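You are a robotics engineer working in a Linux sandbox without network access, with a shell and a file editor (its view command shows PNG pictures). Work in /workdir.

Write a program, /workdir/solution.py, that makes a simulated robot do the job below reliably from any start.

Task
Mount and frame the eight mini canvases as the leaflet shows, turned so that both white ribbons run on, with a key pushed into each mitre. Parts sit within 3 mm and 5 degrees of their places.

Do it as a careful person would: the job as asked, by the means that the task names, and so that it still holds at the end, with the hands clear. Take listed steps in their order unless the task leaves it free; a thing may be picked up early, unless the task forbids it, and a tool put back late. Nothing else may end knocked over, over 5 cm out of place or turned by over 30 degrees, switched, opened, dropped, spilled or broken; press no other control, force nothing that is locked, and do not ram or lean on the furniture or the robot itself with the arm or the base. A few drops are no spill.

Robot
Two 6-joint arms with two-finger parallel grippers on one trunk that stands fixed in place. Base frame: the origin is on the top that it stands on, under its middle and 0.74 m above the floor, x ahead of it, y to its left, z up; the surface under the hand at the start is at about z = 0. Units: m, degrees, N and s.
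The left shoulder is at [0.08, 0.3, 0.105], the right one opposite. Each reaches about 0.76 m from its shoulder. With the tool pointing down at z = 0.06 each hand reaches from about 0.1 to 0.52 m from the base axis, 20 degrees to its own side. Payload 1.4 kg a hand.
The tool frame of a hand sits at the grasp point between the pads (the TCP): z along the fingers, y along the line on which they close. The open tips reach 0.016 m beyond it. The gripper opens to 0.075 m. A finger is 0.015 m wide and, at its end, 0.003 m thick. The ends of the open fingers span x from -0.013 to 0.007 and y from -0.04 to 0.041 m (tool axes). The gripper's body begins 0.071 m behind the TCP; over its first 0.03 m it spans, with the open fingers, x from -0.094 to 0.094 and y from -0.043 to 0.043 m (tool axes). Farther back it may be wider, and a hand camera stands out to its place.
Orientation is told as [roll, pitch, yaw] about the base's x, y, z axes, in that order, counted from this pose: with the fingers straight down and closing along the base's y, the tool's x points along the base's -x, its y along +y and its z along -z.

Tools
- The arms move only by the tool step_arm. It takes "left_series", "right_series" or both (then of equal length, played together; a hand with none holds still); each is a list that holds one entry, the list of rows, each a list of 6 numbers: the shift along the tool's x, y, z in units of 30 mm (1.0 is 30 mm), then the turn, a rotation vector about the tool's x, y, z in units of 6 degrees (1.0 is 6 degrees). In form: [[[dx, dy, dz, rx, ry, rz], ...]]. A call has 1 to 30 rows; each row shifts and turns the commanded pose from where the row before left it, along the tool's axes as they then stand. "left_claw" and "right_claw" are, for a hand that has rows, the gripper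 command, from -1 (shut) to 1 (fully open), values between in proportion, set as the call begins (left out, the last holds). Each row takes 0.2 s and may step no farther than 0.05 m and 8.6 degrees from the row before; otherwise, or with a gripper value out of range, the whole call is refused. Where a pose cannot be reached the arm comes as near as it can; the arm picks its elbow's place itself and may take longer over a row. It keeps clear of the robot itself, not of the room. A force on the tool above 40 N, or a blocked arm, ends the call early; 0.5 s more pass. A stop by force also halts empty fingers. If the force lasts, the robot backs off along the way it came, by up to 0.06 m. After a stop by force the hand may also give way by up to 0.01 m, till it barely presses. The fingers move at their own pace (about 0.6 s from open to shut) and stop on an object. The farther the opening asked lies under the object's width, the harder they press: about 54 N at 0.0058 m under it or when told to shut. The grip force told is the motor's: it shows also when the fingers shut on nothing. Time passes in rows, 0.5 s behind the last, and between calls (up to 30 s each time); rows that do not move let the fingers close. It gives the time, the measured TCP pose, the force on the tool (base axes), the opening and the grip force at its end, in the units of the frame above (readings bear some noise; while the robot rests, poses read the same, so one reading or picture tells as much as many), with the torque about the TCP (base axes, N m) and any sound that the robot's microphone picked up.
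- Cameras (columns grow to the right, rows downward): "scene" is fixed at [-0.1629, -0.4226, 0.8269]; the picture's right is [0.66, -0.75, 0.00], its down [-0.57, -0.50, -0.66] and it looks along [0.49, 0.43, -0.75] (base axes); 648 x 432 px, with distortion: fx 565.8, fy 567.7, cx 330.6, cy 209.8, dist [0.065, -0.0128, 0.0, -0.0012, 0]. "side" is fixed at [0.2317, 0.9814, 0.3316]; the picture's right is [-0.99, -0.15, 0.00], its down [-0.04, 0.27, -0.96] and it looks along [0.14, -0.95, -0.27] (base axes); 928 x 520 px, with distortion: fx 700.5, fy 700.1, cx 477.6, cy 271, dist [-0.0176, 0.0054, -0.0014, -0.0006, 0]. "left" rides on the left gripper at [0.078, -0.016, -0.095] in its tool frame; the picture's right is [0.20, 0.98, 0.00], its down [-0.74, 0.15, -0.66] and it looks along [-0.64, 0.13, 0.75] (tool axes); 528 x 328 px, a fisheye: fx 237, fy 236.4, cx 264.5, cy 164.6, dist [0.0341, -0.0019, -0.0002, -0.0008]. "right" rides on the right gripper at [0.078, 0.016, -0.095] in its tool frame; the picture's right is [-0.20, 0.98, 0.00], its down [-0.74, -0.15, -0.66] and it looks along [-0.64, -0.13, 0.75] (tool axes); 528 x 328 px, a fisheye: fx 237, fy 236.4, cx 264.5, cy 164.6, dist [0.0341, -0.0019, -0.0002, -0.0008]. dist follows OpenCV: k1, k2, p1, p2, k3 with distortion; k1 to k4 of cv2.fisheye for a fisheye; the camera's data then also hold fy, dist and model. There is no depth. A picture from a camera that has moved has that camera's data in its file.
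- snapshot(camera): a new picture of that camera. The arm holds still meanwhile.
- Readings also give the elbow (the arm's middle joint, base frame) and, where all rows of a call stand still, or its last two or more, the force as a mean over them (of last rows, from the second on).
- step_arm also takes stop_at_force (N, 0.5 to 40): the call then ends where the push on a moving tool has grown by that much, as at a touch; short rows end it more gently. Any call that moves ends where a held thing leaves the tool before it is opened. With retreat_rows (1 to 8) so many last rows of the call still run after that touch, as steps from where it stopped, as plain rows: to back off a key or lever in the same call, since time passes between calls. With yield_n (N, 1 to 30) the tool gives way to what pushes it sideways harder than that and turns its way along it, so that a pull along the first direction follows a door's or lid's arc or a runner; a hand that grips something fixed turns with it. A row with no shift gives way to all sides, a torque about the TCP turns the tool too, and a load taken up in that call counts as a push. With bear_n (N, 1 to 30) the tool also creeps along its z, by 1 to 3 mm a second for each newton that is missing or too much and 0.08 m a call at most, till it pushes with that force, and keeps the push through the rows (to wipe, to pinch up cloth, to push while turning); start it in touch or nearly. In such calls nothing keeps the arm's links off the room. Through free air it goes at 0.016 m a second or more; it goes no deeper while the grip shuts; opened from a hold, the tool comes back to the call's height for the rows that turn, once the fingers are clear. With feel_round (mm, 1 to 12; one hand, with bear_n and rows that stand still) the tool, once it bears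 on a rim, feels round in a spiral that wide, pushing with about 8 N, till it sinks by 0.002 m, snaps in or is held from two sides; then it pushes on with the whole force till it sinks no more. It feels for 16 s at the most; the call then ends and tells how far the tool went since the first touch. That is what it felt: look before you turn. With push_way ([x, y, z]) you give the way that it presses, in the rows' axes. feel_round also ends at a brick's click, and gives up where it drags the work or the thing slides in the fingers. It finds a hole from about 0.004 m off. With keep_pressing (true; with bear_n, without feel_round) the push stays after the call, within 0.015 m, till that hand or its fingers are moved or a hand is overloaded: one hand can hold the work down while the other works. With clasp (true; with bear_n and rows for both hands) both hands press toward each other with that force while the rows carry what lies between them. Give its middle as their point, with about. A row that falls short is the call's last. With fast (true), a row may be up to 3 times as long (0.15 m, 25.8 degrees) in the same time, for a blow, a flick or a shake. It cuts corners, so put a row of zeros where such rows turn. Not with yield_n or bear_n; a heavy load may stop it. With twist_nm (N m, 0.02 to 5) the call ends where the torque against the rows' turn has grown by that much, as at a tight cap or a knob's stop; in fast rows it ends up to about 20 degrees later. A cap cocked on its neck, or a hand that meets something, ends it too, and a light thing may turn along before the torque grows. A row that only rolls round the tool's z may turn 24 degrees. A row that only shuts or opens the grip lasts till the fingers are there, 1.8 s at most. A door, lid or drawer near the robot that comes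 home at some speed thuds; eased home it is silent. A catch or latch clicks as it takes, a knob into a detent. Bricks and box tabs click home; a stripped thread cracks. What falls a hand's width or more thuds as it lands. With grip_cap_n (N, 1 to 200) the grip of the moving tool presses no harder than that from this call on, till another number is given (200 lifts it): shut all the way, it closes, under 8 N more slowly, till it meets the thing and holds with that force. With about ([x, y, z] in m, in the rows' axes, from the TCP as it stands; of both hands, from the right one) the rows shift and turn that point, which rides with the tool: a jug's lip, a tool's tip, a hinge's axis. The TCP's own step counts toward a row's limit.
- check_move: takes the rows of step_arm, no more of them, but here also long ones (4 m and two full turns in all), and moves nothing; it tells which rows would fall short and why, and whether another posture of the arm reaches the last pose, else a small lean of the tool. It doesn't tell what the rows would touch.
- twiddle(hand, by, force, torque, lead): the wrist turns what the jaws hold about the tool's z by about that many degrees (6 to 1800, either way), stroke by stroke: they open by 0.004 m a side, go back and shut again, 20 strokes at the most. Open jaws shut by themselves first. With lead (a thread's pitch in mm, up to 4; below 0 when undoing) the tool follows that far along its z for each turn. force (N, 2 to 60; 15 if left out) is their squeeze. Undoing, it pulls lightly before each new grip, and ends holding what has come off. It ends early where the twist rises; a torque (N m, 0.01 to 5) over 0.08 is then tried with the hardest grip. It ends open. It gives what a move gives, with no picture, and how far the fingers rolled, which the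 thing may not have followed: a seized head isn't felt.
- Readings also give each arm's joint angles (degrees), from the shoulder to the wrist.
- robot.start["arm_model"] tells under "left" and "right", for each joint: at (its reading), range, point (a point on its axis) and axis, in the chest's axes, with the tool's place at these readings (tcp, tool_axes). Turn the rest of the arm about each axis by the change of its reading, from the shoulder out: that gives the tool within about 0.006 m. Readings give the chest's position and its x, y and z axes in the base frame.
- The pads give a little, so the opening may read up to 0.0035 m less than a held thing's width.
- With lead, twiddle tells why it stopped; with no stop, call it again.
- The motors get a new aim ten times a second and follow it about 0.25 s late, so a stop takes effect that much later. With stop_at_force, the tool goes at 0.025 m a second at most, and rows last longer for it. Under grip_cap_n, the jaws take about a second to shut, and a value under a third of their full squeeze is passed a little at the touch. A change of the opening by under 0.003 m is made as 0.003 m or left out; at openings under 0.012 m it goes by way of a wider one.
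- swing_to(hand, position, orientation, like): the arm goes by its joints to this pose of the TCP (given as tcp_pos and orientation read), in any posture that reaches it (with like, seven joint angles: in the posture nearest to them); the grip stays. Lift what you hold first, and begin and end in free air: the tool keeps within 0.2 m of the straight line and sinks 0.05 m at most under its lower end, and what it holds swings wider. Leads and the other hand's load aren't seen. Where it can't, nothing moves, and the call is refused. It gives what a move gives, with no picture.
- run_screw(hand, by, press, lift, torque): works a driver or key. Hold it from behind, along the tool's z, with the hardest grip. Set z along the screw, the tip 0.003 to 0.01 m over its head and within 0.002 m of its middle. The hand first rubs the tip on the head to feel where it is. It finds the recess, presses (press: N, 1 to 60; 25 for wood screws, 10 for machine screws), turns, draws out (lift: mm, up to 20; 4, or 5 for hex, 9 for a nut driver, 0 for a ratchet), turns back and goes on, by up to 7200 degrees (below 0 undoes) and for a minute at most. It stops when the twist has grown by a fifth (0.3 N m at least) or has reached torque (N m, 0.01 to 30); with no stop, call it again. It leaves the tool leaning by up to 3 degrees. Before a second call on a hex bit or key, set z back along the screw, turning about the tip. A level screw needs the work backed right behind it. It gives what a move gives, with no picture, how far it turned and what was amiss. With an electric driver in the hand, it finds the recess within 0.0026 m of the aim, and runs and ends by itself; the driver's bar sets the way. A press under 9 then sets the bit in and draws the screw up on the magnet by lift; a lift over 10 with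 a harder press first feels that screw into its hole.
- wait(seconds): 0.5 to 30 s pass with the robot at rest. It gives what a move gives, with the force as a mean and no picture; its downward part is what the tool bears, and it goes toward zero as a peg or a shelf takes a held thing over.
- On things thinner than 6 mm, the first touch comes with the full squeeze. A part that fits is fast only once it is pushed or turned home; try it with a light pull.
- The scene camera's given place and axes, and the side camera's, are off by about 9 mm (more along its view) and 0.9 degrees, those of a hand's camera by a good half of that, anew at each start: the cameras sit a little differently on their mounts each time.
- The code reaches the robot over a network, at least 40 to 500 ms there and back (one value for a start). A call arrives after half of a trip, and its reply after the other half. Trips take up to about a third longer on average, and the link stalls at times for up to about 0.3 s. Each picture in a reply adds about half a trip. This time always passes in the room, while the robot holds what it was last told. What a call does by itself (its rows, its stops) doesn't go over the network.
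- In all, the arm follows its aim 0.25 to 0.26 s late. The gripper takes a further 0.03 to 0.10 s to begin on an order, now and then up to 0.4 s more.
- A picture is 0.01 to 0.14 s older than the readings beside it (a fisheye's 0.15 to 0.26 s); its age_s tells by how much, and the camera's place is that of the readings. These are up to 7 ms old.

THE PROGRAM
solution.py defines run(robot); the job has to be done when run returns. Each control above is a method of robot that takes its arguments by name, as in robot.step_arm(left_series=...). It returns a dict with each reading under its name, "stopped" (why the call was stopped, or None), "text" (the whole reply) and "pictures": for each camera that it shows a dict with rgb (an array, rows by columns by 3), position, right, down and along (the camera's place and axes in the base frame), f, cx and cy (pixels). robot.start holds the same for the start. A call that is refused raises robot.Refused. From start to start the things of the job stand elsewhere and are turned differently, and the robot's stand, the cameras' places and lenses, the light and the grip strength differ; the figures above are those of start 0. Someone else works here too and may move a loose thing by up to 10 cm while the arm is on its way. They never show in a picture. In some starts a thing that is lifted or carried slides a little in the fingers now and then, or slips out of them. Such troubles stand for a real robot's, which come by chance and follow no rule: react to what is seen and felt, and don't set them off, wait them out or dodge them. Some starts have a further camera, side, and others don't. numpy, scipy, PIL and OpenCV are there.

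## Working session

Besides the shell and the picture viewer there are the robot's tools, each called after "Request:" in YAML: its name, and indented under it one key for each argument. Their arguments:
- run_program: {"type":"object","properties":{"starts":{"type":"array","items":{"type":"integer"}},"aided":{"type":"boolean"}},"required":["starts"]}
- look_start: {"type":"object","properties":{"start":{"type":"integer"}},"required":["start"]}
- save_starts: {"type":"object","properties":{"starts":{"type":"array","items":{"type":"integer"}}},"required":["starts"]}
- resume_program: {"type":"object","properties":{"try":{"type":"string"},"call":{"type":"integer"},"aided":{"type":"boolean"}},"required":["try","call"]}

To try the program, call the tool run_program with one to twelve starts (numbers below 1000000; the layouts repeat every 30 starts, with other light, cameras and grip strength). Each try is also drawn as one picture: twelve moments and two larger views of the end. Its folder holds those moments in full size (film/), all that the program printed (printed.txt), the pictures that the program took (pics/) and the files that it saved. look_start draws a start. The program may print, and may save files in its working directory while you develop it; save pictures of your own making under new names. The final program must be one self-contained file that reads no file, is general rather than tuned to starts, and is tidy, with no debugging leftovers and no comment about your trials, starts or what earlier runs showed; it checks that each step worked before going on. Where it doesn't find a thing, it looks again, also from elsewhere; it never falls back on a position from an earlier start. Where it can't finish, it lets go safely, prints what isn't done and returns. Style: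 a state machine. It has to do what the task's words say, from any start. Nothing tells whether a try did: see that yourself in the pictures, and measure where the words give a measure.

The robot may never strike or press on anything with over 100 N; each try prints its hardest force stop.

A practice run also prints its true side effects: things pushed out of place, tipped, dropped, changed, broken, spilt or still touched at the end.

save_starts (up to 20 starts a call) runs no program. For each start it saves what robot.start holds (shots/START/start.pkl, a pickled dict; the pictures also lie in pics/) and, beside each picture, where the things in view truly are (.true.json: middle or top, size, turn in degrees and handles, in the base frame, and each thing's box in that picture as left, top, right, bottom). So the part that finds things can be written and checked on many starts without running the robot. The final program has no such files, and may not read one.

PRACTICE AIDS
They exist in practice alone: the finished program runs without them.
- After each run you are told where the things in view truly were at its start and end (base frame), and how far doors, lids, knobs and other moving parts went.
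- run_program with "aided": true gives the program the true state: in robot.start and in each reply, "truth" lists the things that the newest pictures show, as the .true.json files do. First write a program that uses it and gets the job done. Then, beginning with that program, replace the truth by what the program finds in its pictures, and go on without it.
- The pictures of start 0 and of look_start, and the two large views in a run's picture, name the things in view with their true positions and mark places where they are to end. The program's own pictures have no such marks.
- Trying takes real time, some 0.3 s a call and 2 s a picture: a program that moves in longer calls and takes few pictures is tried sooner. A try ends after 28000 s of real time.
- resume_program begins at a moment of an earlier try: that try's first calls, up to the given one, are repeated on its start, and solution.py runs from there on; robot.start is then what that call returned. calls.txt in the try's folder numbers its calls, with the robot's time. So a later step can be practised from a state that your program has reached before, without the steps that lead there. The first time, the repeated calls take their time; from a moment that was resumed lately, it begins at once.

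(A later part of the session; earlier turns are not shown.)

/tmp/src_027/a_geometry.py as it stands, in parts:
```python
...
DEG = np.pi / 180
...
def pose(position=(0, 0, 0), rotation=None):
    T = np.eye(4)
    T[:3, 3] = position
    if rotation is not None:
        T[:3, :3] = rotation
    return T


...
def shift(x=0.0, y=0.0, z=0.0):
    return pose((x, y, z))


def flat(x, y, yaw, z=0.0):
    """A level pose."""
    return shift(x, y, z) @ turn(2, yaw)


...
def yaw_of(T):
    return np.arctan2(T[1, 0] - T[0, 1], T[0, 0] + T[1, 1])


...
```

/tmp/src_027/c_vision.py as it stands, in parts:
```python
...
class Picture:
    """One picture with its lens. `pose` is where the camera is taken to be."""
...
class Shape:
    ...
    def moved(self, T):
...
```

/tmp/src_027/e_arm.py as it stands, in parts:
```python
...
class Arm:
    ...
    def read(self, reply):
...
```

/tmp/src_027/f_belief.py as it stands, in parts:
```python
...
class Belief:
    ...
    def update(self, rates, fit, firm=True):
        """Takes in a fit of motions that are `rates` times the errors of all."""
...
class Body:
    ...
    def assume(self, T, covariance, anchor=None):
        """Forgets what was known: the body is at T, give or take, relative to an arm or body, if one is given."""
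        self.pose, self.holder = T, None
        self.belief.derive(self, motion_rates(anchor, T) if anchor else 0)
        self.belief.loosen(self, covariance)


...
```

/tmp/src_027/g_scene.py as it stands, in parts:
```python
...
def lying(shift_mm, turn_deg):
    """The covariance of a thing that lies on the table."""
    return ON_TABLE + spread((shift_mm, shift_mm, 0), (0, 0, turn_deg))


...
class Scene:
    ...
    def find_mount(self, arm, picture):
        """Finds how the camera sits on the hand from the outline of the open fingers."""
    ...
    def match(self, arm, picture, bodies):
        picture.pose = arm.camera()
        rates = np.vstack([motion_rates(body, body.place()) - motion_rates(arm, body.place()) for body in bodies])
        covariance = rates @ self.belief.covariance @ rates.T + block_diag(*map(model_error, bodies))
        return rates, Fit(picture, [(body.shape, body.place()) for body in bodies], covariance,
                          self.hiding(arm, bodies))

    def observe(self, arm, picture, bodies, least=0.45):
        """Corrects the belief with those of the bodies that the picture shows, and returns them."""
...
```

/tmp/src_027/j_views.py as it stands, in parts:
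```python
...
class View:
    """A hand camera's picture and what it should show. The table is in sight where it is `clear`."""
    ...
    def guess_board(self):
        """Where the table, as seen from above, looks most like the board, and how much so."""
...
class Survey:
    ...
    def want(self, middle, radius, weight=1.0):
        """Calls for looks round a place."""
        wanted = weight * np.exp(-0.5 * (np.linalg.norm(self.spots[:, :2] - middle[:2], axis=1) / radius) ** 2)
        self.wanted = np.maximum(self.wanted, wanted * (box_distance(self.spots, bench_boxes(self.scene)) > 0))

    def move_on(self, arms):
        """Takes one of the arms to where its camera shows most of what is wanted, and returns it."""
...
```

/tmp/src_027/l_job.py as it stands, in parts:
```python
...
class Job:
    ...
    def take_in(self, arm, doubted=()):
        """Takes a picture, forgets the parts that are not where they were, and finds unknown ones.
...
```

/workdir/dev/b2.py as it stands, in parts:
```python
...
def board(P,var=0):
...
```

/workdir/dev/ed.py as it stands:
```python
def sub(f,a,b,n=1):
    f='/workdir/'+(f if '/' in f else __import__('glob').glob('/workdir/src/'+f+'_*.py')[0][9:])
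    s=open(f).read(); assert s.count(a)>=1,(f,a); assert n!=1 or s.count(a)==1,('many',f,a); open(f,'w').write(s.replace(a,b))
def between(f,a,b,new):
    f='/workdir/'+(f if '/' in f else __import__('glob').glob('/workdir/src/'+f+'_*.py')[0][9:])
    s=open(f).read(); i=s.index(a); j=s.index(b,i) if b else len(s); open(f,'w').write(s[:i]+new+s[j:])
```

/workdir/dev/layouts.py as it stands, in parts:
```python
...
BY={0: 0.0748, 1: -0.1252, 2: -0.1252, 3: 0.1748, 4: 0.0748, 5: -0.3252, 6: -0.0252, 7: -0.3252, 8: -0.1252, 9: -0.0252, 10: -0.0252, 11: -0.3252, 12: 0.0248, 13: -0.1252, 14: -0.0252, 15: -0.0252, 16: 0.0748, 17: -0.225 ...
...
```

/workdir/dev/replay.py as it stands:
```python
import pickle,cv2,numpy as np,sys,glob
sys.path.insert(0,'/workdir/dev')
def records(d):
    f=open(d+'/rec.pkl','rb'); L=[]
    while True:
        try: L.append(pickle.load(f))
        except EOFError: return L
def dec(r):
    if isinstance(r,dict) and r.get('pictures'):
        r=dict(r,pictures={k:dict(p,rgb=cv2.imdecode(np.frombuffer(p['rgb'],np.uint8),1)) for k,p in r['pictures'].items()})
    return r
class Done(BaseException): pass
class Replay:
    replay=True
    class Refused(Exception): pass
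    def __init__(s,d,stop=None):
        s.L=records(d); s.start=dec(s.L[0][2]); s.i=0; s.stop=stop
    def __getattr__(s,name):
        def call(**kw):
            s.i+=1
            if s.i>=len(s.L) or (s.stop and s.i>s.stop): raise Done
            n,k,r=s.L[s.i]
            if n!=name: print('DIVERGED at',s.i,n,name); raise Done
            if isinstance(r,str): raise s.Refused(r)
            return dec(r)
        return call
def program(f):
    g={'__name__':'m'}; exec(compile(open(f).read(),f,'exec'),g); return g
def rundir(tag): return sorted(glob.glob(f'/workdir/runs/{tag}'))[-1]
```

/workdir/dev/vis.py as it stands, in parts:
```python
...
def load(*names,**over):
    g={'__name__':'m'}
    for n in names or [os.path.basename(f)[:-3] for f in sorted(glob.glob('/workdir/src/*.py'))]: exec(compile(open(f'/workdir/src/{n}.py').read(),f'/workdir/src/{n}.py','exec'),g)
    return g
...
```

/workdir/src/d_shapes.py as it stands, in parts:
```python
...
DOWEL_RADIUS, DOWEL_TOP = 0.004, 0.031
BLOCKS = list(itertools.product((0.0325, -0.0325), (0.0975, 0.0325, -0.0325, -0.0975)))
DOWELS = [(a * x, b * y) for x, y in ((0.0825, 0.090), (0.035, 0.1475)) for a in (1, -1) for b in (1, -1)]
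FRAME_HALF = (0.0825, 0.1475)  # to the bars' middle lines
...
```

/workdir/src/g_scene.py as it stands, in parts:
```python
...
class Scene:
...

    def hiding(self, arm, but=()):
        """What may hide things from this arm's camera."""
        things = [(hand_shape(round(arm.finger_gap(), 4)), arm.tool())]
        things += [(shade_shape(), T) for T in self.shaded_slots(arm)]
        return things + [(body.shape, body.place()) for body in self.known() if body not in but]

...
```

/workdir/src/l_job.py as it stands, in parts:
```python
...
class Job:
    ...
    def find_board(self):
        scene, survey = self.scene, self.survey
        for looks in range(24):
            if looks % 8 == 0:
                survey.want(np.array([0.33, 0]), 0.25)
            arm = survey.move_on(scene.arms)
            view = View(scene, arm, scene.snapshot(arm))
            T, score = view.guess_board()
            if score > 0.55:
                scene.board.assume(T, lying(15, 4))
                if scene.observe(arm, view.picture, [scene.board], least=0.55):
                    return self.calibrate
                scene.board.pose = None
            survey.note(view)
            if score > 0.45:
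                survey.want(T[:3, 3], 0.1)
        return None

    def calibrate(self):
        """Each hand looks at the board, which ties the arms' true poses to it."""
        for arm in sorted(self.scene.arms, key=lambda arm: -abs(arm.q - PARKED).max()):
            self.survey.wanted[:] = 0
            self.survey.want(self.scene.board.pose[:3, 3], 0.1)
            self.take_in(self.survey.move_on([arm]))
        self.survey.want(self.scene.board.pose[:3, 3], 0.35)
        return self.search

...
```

View /workdir/v/a.png

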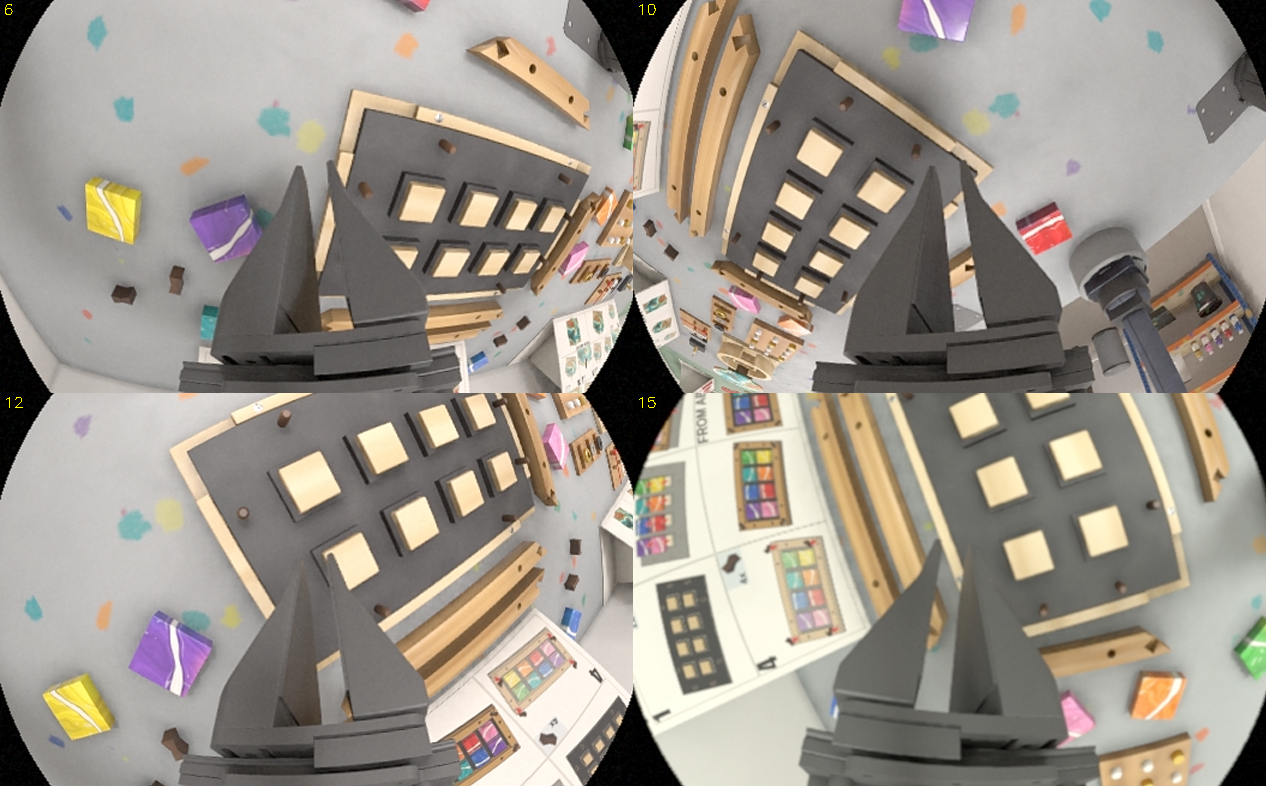

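```bash
cd /workdir/dev && cat layouts.py | head -30; cat > boardtest.py <<'E'
"""boardtest.py glob : the board finder on the first pictures of runs"""
from replay import *
import subprocess,time
from layouts import BY
src=''.join(open(f).read()+'\n\n' for f in sorted(glob.glob('/workdir/src/*.py')))
g={'__name__':'m'}; exec(src,g); globals().update({k:v for k,v in g.items() if not k.startswith('__')})
def first(d,n=30):
    f=open(d+'/rec.pkl','rb'); return [pickle.load(f) for _ in range(n)]
def views(d,count=5):
    L=first(d,40)
    class R: start=dec(L[0][2])
    sc=Scene(R)
    for a in sc.arms: sc.find_mount(a,Picture(R.start['pictures'][a.name]))
    k=0
    for i,(n,kw,r) in enumerate(L[1:],1):
        if isinstance(r,str): continue
        if n=='snapshot':
            arm=sc.arms[kw['camera']=='right']; pic=Picture(dec(r)['pictures'][arm.name])
            yield i,sc,arm,pic; k+=1
            if k>=count: return
        else:
            for a in sc.arms:
                b=a.q; a.read(r); a.moved(b)
if __name__=='__main__':
  for d in sorted(sum((glob.glob('/workdir/runs/'+t) for t in sys.argv[1:]),[])):
    s=int(d.split('start')[1])%30
    for i,sc,arm,pic in views(d,3):
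        sc.board.pose=None; cov=sc.belief.covariance.copy()
        v=View(sc,arm,pic); T,score=v.guess_board(); out=[]
        for dx,dy in ((0,0),(0,1),(0,-1),(1,0),(-1,0)):
            sc.board.assume(T@shift(0.065*dx,0.065*dy),lying(15,4)); _,fit=sc.match(arm,pic,[sc.board]); P=fit.pose()
            out.append('%.2f%s'%(fit.shares[0],'*' if np.hypot(P[0,3]-0.32,P[1,3]-BY[s])<0.045 else ' '))
        sc.belief.covariance=cov
        print(d[-12:],i,'score %.2f'%score,' '.join(out),flush=True)
E
export OMP_NUM_THREADS=1 OPENBLAS_NUM_THREADS=1; (timeout 550 python boardtest.py '027_*' > /tmp/b1.txt & timeout 550 python boardtest.py '025_*' > /tmp/b2.txt; wait); cat /tmp/b1.txt /tmp/b2.txt
```

```text
import json,glob,numpy as np
def layout(s):
    th={}
    for f in glob.glob(f'/workdir/shots/{s}/pics/*.true.json'):
        for t in json.load(open(f))['things']: th[(t['name'],tuple(t['centre']))]=t
    return [t for k,t in sorted(th.items())]
BY={0: 0.0748, 1: -0.1252, 2: -0.1252, 3: 0.1748, 4: 0.0748, 5: -0.3252, 6: -0.0252, 7: -0.3252, 8: -0.1252, 9: -0.0252, 10: -0.0252, 11: -0.3252, 12: 0.0248, 13: -0.1252, 14: -0.0252, 15: -0.0252, 16: 0.0748, 17: -0.2252, 18: -0.2252, 19: 0.0248, 20: 0.1748, 21: 0.0748, 22: -0.1252, 23: 0.1248, 24: 0.1748, 25: 0.1748, 26: -0.1252, 27: 0.0248, 28: -0.0252, 29: -0.3252}
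if __name__=='__main__':
  for s in range(30):
    o=[]
    for t in layout(s):
        c=np.array(t['centre'][:2]); d=[np.linalg.norm(c-[.06,y]) for y in(.3,-.3)]
        if min(d)>0.52 or min(d)<0.2: o.append('%s %.2f/%.2f'%(t['name'][:4],*d))
    print(s,BY[s],' | '.join(o))
LEAF={3:-81,4:-28,5:12,8:-12,10:-18,15:18,20:-22,23:-9}
027_start180 6 score 0.52 0.88* 0.88* 0.44  0.88* 0.88*
027_start180 8 score 0.68 0.93* 0.95* 0.57  0.49  0.93*
027_start180 10 score 0.79 1.00* 0.57  0.68  1.00* 1.00*
027_start182 6 score 0.61 0.96* 0.54  0.59  0.52  0.95*
027_start182 8 score 0.88 0.94* 0.94* 0.94* 0.94* 0.94*
027_start182 11 score 0.76 0.99* 0.57  0.64  0.99* 0.48 
027_start183 6 score 0.49 0.63  0.47  0.97* 0.55  0.62 
027_start183 8 score 0.46 0.97* 0.85  0.96* 0.97* 0.57 
027_start183 10 score 0.55 0.62  0.49  0.97* 0.63  0.28 
027_start187 6 score 0.33 0.42* 0.26  0.97* 0.52  0.25 
027_start187 8 score 0.27 0.07  0.05  0.10  0.04  0.04 
027_start187 12 score 0.30 0.35  0.30  0.43* 0.32* 0.36 
027_start191 6 score 0.32 0.48  0.38  0.63* 0.34  0.29 
027_start191 8 score 0.48 0.99* 0.61  0.68  0.98* 0.99*
027_start191 10 score 0.29 0.16  0.11  0.10  0.10  0.08 
027_start194 6 score 0.60 0.91* 0.40  0.91* 0.52  0.91*
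027_start194 8 score 0.79 0.93* 0.70  0.93* 0.93* 0.93*
027_start194 11 score 0.74 0.90* 0.60  0.68  0.43  0.90*
027_start196 6 score 0.62 0.96* 0.59  0.96* 0.45  0.96*
027_start196 8 score 0.78 0.98* 0.57  0.70  0.98* 0.57 
027_start196 11 score 0.70 0.89* 0.89* 0.58  0.89* 0.89*
027_start198 6 score 0.67 0.93* 0.93* 0.58  0.42  0.93*
027_start198 8 score 0.57 0.98* 0.61  0.62  0.98* 0.52 
027_start198 11 score 0.83 0.97* 0.97* 0.66  0.97* 0.97*
027_start200 6 score 0.67 0.89* 0.62  0.90* 0.32  0.89*
027_start200 8 score 0.63 0.96* 0.59  0.64* 0.96* 0.97*
027_start200 11 score 0.77 1.00* 0.57  0.71  1.00* 1.00*
027_start202 6 score 0.68 0.92* 0.50  0.92* 0.92* 0.35 
027_start202 8 score 0.70 0.98* 0.58  0.58  0.98* 0.41 
027_start202 11 score 0.86 0.98* 0.98* 0.60  0.98* 0.97*
027_start204 6 score 0.70 0.89* 0.54  0.89* 0.88* 0.89*
027_start204 8 score 0.66 0.91* 0.56  0.53* 0.91* 0.46 
027_start204 11 score 0.86 0.99* 0.99* 0.99* 0.99* 0.99*
027_start206 6 score 0.57 0.93* 0.49  0.68  0.51  0.93*
027_start206 8 score 0.87 0.98* 0.98* 0.98* 0.49  0.98*
027_start206 11 score 0.74 0.98* 0.98* 0.64  0.98* 0.44 
025_start151 6 score 0.55 0.91* 0.52  0.66  0.49  0.91*
025_start151 8 score 0.85 0.99* 0.99* 0.61  0.99* 0.99*
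025_start151 10 score 0.78 0.96* 0.62  0.59  0.97* 0.97*
025_start152 6 score 0.73 0.88* 0.88* 0.54  0.88* 0.34 
025_start152 8 score 0.75 0.97* 0.56  0.64  0.97* 0.41 
025_start152 11 score 0.74 0.96* 0.71  0.77  0.33  0.95*
025_start153 6 score 0.45 0.48  0.35  0.96* 0.20  0.25 
025_start153 8 score 0.76 0.87* 0.88* 0.86* 0.86* 0.88*
025_start153 11 score 0.55 0.95* 0.60  0.95* 0.33  0.43 
025_start157 6 score 0.35 0.38  0.32  0.22  0.19  0.91*
025_start157 8 score 0.25 0.10  0.12  0.21  0.16  0.00 
025_start157 10 score 0.39 0.97* 0.97* 0.58  0.43  0.97*
025_start158 6 score 0.54 0.89* 0.53  0.72  0.59  0.89*
025_start158 8 score 0.84 0.98* 0.55  0.59  0.97* 0.97*
025_start158 10 score 0.76 0.98* 0.73  0.56  0.98* 0.98*
025_start163 6 score 0.54 0.89* 0.55  0.66  0.55  0.89*
025_start163 8 score 0.83 0.98* 0.98* 0.57  0.98* 0.98*
025_start163 10 score 0.81 0.98* 0.62  0.58  0.98* 0.98*
025_start164 6 score 0.71 0.86* 0.87* 0.87* 0.40  0.86*
025_start164 8 score 0.76 0.88* 0.58  0.64  0.45  0.40 
025_start164 11 score 0.76 0.83* 0.65  0.83* 0.83* 0.83*
025_start166 6 score 0.73 0.89* 0.57  0.48  0.34  0.38 
025_start166 8 score 0.78 0.97* 0.61  0.97* 0.97* 0.97*
025_start166 11 score 0.84 0.92* 0.54  0.69  0.92* 0.91*
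025_start168 6 score 0.68 0.93* 0.93* 0.61  0.93* 0.93*
025_start168 8 score 0.57 0.99* 0.99* 0.63  0.99* 0.52 
025_start168 11 score 0.72 0.97* 0.71  0.64  0.97* 0.97*
025_start173 6 score 0.68 0.94  0.67  0.59  0.49* 0.95 
025_start173 8 score 0.87 0.96* 0.96* 0.96* 0.96* 0.96*
025_start173 12 score 0.79 0.94  0.94  0.58  0.94  0.94 
025_start175 6 score 0.69 0.90* 0.57  0.58  0.30  0.90*
025_start175 8 score 0.64 0.94* 0.58  0.58  0.35  0.93*
025_start175 11 score 0.82 0.98* 0.98* 0.72  0.98* 0.98*
025_start177 6 score 0.64 0.95* 0.50  0.95* 0.48  0.94*
025_start177 8 score 0.77 0.88* 0.68  0.62  0.44  0.88*
025_start177 11 score 0.70 0.89* 0.89* 0.72  0.89* 0.33 
```

```bash
cd /workdir/dev && python - <<'E'
from ed import *
sub('g','''    def hiding(self, arm, but=()):
''','''    def place_board(self, arm, picture, T, least):
        """Tells whether the picture shows the board near T. Its blocks repeat, so T may be a place or two off."""
        def fitted(guess):
            self.board.assume(guess, lying(15, 4))
            _, fit = self.match(arm, picture, [self.board])
            return fit.shares[0], flat(*fit.pose()[:2, 3], yaw_of(fit.pose()))

        for _ in range(2):
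            guesses = T @ np.array([shift(*BLOCK_PITCH * step) for step in np.array([(0, 0), *NEIGHBOURS])])
            _, T = max(map(fitted, guesses), key=lambda fit: fit[0])
        self.board.assume(T, lying(15, 4))
        if not self.observe(arm, picture, [self.board], least):
            self.board.pose = None
        return self.board.pose is not None

    def hiding(self, arm, but=()):
''')
sub('g','''            guesses = T @ np.array([shift(*BLOCK_PITCH * step) for step in np.array([(0, 0), *NEIGHBOURS])])
''','''            guesses = [T @ shift(a * BLOCK_PITCH, b * BLOCK_PITCH) for a, b in ((0, 0), (1, 0), (-1, 0), (0, 1), (0, -1))]
''')
sub('d','''BLOCKS = list(itertools.product((0.0325, -0.0325), (0.0975, 0.0325, -0.0325, -0.0975)))
''','''BLOCK_PITCH = 0.065
BLOCKS = BLOCK_PITCH * np.array(list(itertools.product((0.5, -0.5), (1.5, 0.5, -0.5, -1.5))))
''')
sub('l','''            if score > 0.55:
                scene.board.assume(T, lying(15, 4))
                if scene.observe(arm, view.picture, [scene.board], least=0.55):
                    return self.calibrate
                scene.board.pose = None
''','''            if score > 0.4 and scene.place_board(arm, view.picture, T, least=0.82 - 0.006 * looks):
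                return self.calibrate
''')
sub('l','''            self.survey.wanted[:] = 0
            self.survey.want(self.scene.board.pose[:3, 3], 0.1)
            self.take_in(self.survey.move_on([arm]))
''','''            for _ in range(3):
                self.survey.wanted[:] = 0
                self.survey.want(self.scene.board.pose[:3, 3], 0.1)
                if self.scene.board in self.take_in(self.survey.move_on([arm])):
                    break
''')
E
grep -n "BLOCKS" ../src/*; cat > boardtest2.py <<'E'
from boardtest import *
import copy
for d in sorted(sum((glob.glob('/workdir/runs/'+t) for t in sys.argv[1:]),[])):
    s=int(d.split('start')[1])%30; out=[]
    for i,sc,arm,pic in views(d,3):
        sc.board.pose=None; cov=sc.belief.covariance.copy(); st=[a.state.copy() for a in sc.arms]
        v=View(sc,arm,pic); T,score=v.guess_board(); t=time.time()
        ok=score>0.4 and sc.place_board(arm,pic,T,0.82)
        out.append('%.2f '%score+('-' if not ok else 'OK(%.0f,%.0f,%.0f) %.0fs'%(1e3*(sc.board.pose[0,3]-0.32),1e3*(sc.board.pose[1,3]-BY[s]),yaw_of(sc.board.pose)/DEG,time.time()-t)))
        sc.belief.covariance=cov; sc.board.pose=None
        for a,x in zip(sc.arms,st): a.state=x
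    print(d[-12:],' | '.join(out),flush=True)
E
export OMP_NUM_THREADS=1 OPENBLAS_NUM_THREADS=1; (timeout 570 python boardtest2.py '027_*' '024_*' > /tmp/b1.txt & timeout 570 python boardtest2.py '025_*' '022_*' > /tmp/b2.txt; wait); cat /tmp/b1.txt /tmp/b2.txt
```

```text
../src/d_shapes.py:10:BLOCKS = BLOCK_PITCH * np.array(list(itertools.product((0.5, -0.5), (1.5, 0.5, -0.5, -1.5))))
../src/d_shapes.py:42:        return [flat(*BLOCKS[COLOURS.index(colour)], -90 * DEG, CANVAS_SEAT)]
../src/d_shapes.py:57:    for x, y in BLOCKS:
../src/h_planner.py:87:    boxes += [standing(x, y, 0.017, 0.017, BLOCK_TOP) for x, y in BLOCKS]
024_start120 0.56 OK(-2,-2,3) 1s | 0.76 OK(-1,-10,3) 1s | 0.89 OK(-4,-3,3) 1s
024_start124 0.69 OK(2,-3,2) 1s | 0.77 OK(3,-3,1) 1s | 0.89 OK(0,-1,1) 1s
024_start129 0.60 OK(2,-3,2) 1s | 0.79 OK(-1,-3,1) 1s | 0.82 OK(0,-3,1) 1s
024_start130 0.69 OK(2,-0,-0) 1s | 0.71 OK(1,2,-1) 1s | 0.74 OK(-2,-2,1) 1s
024_start132 0.58 OK(4,2,-2) 1s | 0.79 OK(-0,4,-2) 1s | 0.70 OK(1,-1,0) 1s
024_start133 0.53 OK(-4,2,-2) 1s | 0.87 OK(1,3,-2) 1s | 0.82 OK(1,1,-1) 1s
024_start135 0.60 OK(-2,2,-1) 1s | 0.72 OK(2,1,-1) 1s | 0.66 OK(0,2,-1) 1s
024_start141 0.58 OK(8,1,-2) 1s | 0.87 OK(3,4,-2) 1s | 0.67 OK(-5,-2,3) 1s
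024_start143 0.78 OK(-50,-2,1) 1s | 0.70 OK(-49,-4,1) 1s | 0.87 OK(-49,-2,1) 1s
024_start144 0.41 OK(18,-9,-3) 1s | 0.79 OK(2,-7,-3) 1s | 0.83 OK(3,-8,-3) 1s
024_start145 0.68 OK(-4,-3,1) 1s | 0.61 OK(-3,-3,1) 1s | 0.82 OK(1,0,1) 1s
024_start149 0.70 OK(7,-2,2) 1s | 0.73 OK(6,-2,2) 1s | 0.63 OK(-1,0,1) 1s
027_start180 0.52 OK(-10,-2,3) 1s | 0.68 OK(-3,-2,3) 1s | 0.79 OK(-0,-6,3) 1s
027_start182 0.61 OK(9,2,4) 1s | 0.88 OK(5,-4,3) 1s | 0.76 OK(-0,2,-1) 1s
027_start183 0.49 OK(20,-4,-6) 1s | 0.46 OK(17,-4,-3) 1s | 0.55 OK(21,-9,-6) 1s
027_start187 0.33 - | 0.27 - | 0.30 -
027_start191 0.32 - | 0.48 OK(4,-3,1) 1s | 0.29 -
027_start194 0.60 OK(-0,-0,-0) 1s | 0.79 OK(1,-0,0) 1s | 0.74 OK(-0,-1,0) 1s
027_start196 0.62 OK(7,-3,-5) 1s | 0.78 OK(-2,15,-6) 1s | 0.70 OK(0,1,-0) 1s
027_start198 0.67 OK(6,-0,2) 1s | 0.57 OK(7,-1,1) 1s | 0.83 OK(3,0,0) 1s
027_start200 0.67 OK(-4,-2,0) 1s | 0.63 OK(-4,-2,0) 1s | 0.77 OK(2,-4,2) 1s
027_start202 0.68 OK(-2,0,2) 1s | 0.70 OK(0,-1,2) 1s | 0.86 OK(2,-0,0) 1s
027_start204 0.70 OK(1,2,-2) 1s | 0.66 OK(3,3,-2) 1s | 0.86 OK(2,-6,-3) 1s
027_start206 0.57 OK(-1,0,1) 1s | 0.87 OK(-1,0,1) 1s | 0.74 OK(-1,4,-2) 1s
022_start103 0.58 OK(-5,1,-2) 1s | 0.74 OK(-2,3,-1) 1s | 0.85 OK(1,3,-2) 1s
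022_start108 0.66 OK(6,-1,2) 1s | 0.59 OK(8,-2,1) 1s | 0.73 OK(1,-1,-0) 1s
022_start114 0.50 OK(5,-1,-2) 1s | 0.77 OK(6,-12,-2) 1s | 0.85 OK(2,-7,-3) 1s
/022_start66 0.67 OK(2,-2,0) 1s | 0.84 OK(2,2,-0) 1s | 0.78 OK(2,-1,0) 1s
/022_start71 0.61 OK(7,-0,2) 1s | 0.62 OK(5,0,2) 1s | 0.68 OK(-1,1,1) 1s
/022_start77 0.40 OK(4,-2,1) 1s | 0.78 OK(-0,-2,0) 1s | 0.86 OK(0,-1,1) 1s
/022_start79 0.55 OK(5,-1,-1) 1s | 0.71 OK(3,3,-2) 1s | 0.72 -
/022_start80 0.70 OK(-5,-2,1) 1s | 0.64 OK(-4,-1,0) 1s | 0.77 OK(3,-2,2) 1s
/022_start82 0.68 OK(-1,0,2) 1s | 0.69 OK(0,-2,2) 1s | 0.85 OK(3,-2,1) 1s
/022_start86 0.70 OK(-1,1,-2) 1s | 0.75 OK(-1,3,-2) 1s | 0.85 OK(-1,-1,0) 1s
/022_start88 0.66 OK(3,2,-2) 1s | 0.81 OK(2,7,-1) 1s | 0.75 OK(-1,-2,0) 1s
/022_start95 0.45 OK(3,1,0) 1s | 0.22 - | 0.47 OK(7,2,1) 1s
025_start151 0.55 OK(6,0,1) 1s | 0.85 OK(2,-2,1) 1s | 0.78 OK(2,-3,1) 1s
025_start152 0.73 OK(-1,0,-1) 1s | 0.75 OK(0,1,-1) 1s | 0.74 OK(0,1,2) 1s
025_start153 0.45 OK(15,-4,-3) 1s | 0.76 OK(4,1,-1) 1s | 0.55 OK(12,5,-4) 1s
025_start157 0.35 - | 0.25 - | 0.39 -
025_start158 0.54 OK(-1,-1,-0) 1s | 0.84 OK(0,0,-0) 1s | 0.76 OK(-0,0,0) 1s
025_start163 0.54 OK(-5,3,-2) 1s | 0.83 OK(1,3,-2) 1s | 0.81 OK(2,1,-1) 1s
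025_start164 0.71 OK(-1,1,0) 1s | 0.76 OK(-0,-1,1) 1s | 0.76 OK(1,-0,0) 1s
025_start166 0.73 OK(-0,-0,-0) 1s | 0.78 OK(1,-0,-0) 1s | 0.84 OK(-5,9,-5) 1s
025_start168 0.68 OK(6,-0,2) 1s | 0.57 OK(8,-1,2) 1s | 0.72 OK(1,-1,-0) 1s
025_start173 0.68 OK(-49,-2,0) 1s | 0.87 OK(-48,-1,0) 1s | 0.79 OK(-53,5,1) 1s
025_start175 0.69 OK(-5,-2,1) 1s | 0.64 OK(-3,-2,1) 1s | 0.82 OK(3,-2,1) 1s
025_start177 0.64 OK(1,2,2) 1s | 0.77 OK(2,-7,2) 1s | 0.70 OK(3,-2,1) 1s
```

```bash
cd /workdir && sed -n '/^\[4[0-9] /,/^\[8[0-9] /p' runs/027_start196/out.txt | cut -c1-170 | head -40; echo; grep -B8 -A8 "LOST key" runs/027_start196/out.txt | cut -c1-170;  echo; sed -n '/^\[23[5-9] /,/^\[27[0-9] /p' runs/027_start204/out.txt | cut -c1-170 | head -40; echo; grep -B3 -A6 "LOST key" runs/027_start204/out.txt | cut -c1-170; echo; grep -B4 -A6 "descend -> search" runs/027_start206/out.txt | cut -c1-170
```

```text
[42 109s] search -> search missing teal 
[44 114s] search -> search missing teal 
[44 114s] choose -> approach yellow canvas (0.196 -0.211 -0.000 y167 t0) right cost 0.03 pitch 0 seat (0.287 -0.021 0.022 y-90 t0) sb0 
[48 122s] approach -> descend [  0.68   0.75 -50.81  -0.17   0.56   0.19] 
[50 125s]    LOST yellow canvas False
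[50 125s]    found yellow canvas (0.212 -0.141 -0.000 y171 t0) 
[53 133s] descend -> search [  1.19 -39.59 -58.38  14.71  -0.49  -1.44] 
[55 137s] search -> search missing teal 
[57 140s] search -> search missing teal 
[59 145s] search -> search missing teal 
[63 157s] search -> search missing teal 
[65 159s] search -> search missing teal 
[67 165s] !! search Interrupted something is in the way
[69 166s] recover -> search  
[71 170s] search -> search missing teal 
[75 184s] search -> search missing teal 
[75 184s] choose -> approach orange canvas (0.271 0.365 0.000 y-173 t0) left cost 0.02 pitch 0 seat (0.287 0.045 0.022 y-90 t0) sb0 
[79 193s] approach -> descend [ -1.68   0.81 -50.68   0.42   0.07   0.02] 
[81 196s] descend -> grip [-0.23  0.00 -0.68  0.29  0.20  0.29] 

[621 923s] approach -> descend [ -0.26  -0.57 -48.47   0.07   0.37   0.13] 
[623 925s] descend -> grip [ 1.29 -0.39 -1.29 -0.26  0.23  0.22] 
[625 928s] grip -> lift 0.0119 
[627 930s] lift -> bring  
[629 936s] bring -> bring key (0.089 0.589 0.040 y23 t7) left cost 0.82 pitch 43 STAGE (0.091 0.589 0.003 y29 t0) sb0 
[631 939s] bring -> set_down key (0.088 0.591 0.042 y29 t1) left cost 0.83 pitch 49 STAGE (0.091 0.589 0.003 y29 t0) sb0 
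[635 946s] set_down -> choose  
[635 946s] choose -> approach key (0.091 0.590 0.000 y29 t0) left cost 0.01 pitch 0 seat (0.239 0.221 0.028 y-135 t0) sb0 
[638 950s]    LOST key False
[638 950s] approach -> search  
[640 953s]    found key (0.093 0.604 0.000 y86 t0) 
[640 953s] search -> search missing  
[640 953s] choose -> approach key (0.093 0.604 0.000 y86 t0) left cost 0.05 pitch 0 seat (0.239 0.221 0.028 y45 t0) sb1 
[643 959s] approach -> descend [  2.92   1.69 -51.13   0.05  -0.10  -0.88] 
[647 963s] descend -> grip [-2.16  0.80 -0.12 -0.26 -0.10  0.38] 
[648 965s] grip -> lift 0.0228 
[650 967s] lift -> bring  


[337 608s] grip -> lift 0.0265 
[339 610s] lift -> bring  
[341 618s] bring -> set_down long bar (0.086 -0.107 0.038 y-10 t1) left cost 0.94 pitch 9 STAGE (0.086 -0.107 0.003 y-10 t0) sb0 
[345 624s]    LOST key False
[345 624s] set_down -> choose  
[345 624s] choose -> approach long bar (0.085 -0.104 0.000 y-10 t0) left cost 0.04 pitch 0 seat (0.407 0.171 0.014 y-91 t0) sb0 
[349 635s]    found key (0.051 0.125 0.000 y101 t0) 
[349 635s] approach -> descend [  1.46   0.09 -50.69   0.09  -0.03  -0.28] 
[351 638s] descend -> grip [ 0.97 -0.80 -1.98  0.16 -0.05 -0.05] 
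[352 640s] grip -> lift 0.0254 

[413 764s] press -> release [ 0.08  0.29  0.07  0.37  0.24 -0.11] m0 n0 [3.  1.1 4.5] 
[416 769s] release -> choose [0.08 0.32 0.14 0.37 0.09 0.01] m0 n0 [ 0.5 -0.7 -2.5] 
[416 769s] choose -> approach key (0.463 0.213 -0.000 y144 t0) left cost 0.04 pitch 0 seat (0.237 0.020 0.028 y45 t0) sb0 
[420 779s] approach -> descend [ -2.86   3.56 -49.88  -0.07   0.04  -0.22] 
[430 793s] descend -> search [ -1.24   0.35 -56.05   1.15  -0.50   0.14] 
[430 793s] choose -> approach key (0.502 0.120 -0.000 y-99 t0) left cost 0.46 pitch 10 seat (0.237 0.020 0.028 y-135 t0) sb0 
[433 797s] approach -> descend [ -0.73  -0.91 -50.30   0.45   0.09  -0.16] 
[435 800s] descend -> grip [ 0.14 -1.52  0.71  0.18  0.23  0.37] 
[436 802s] grip -> lift 0.023 
[438 805s] lift -> bring  
[440 809s] bring -> aim key (0.240 0.021 0.069 y-134 t0) left cost 0.01 pitch 9 seat (0.238 0.020 0.028 y-135 t0) sb0 
```

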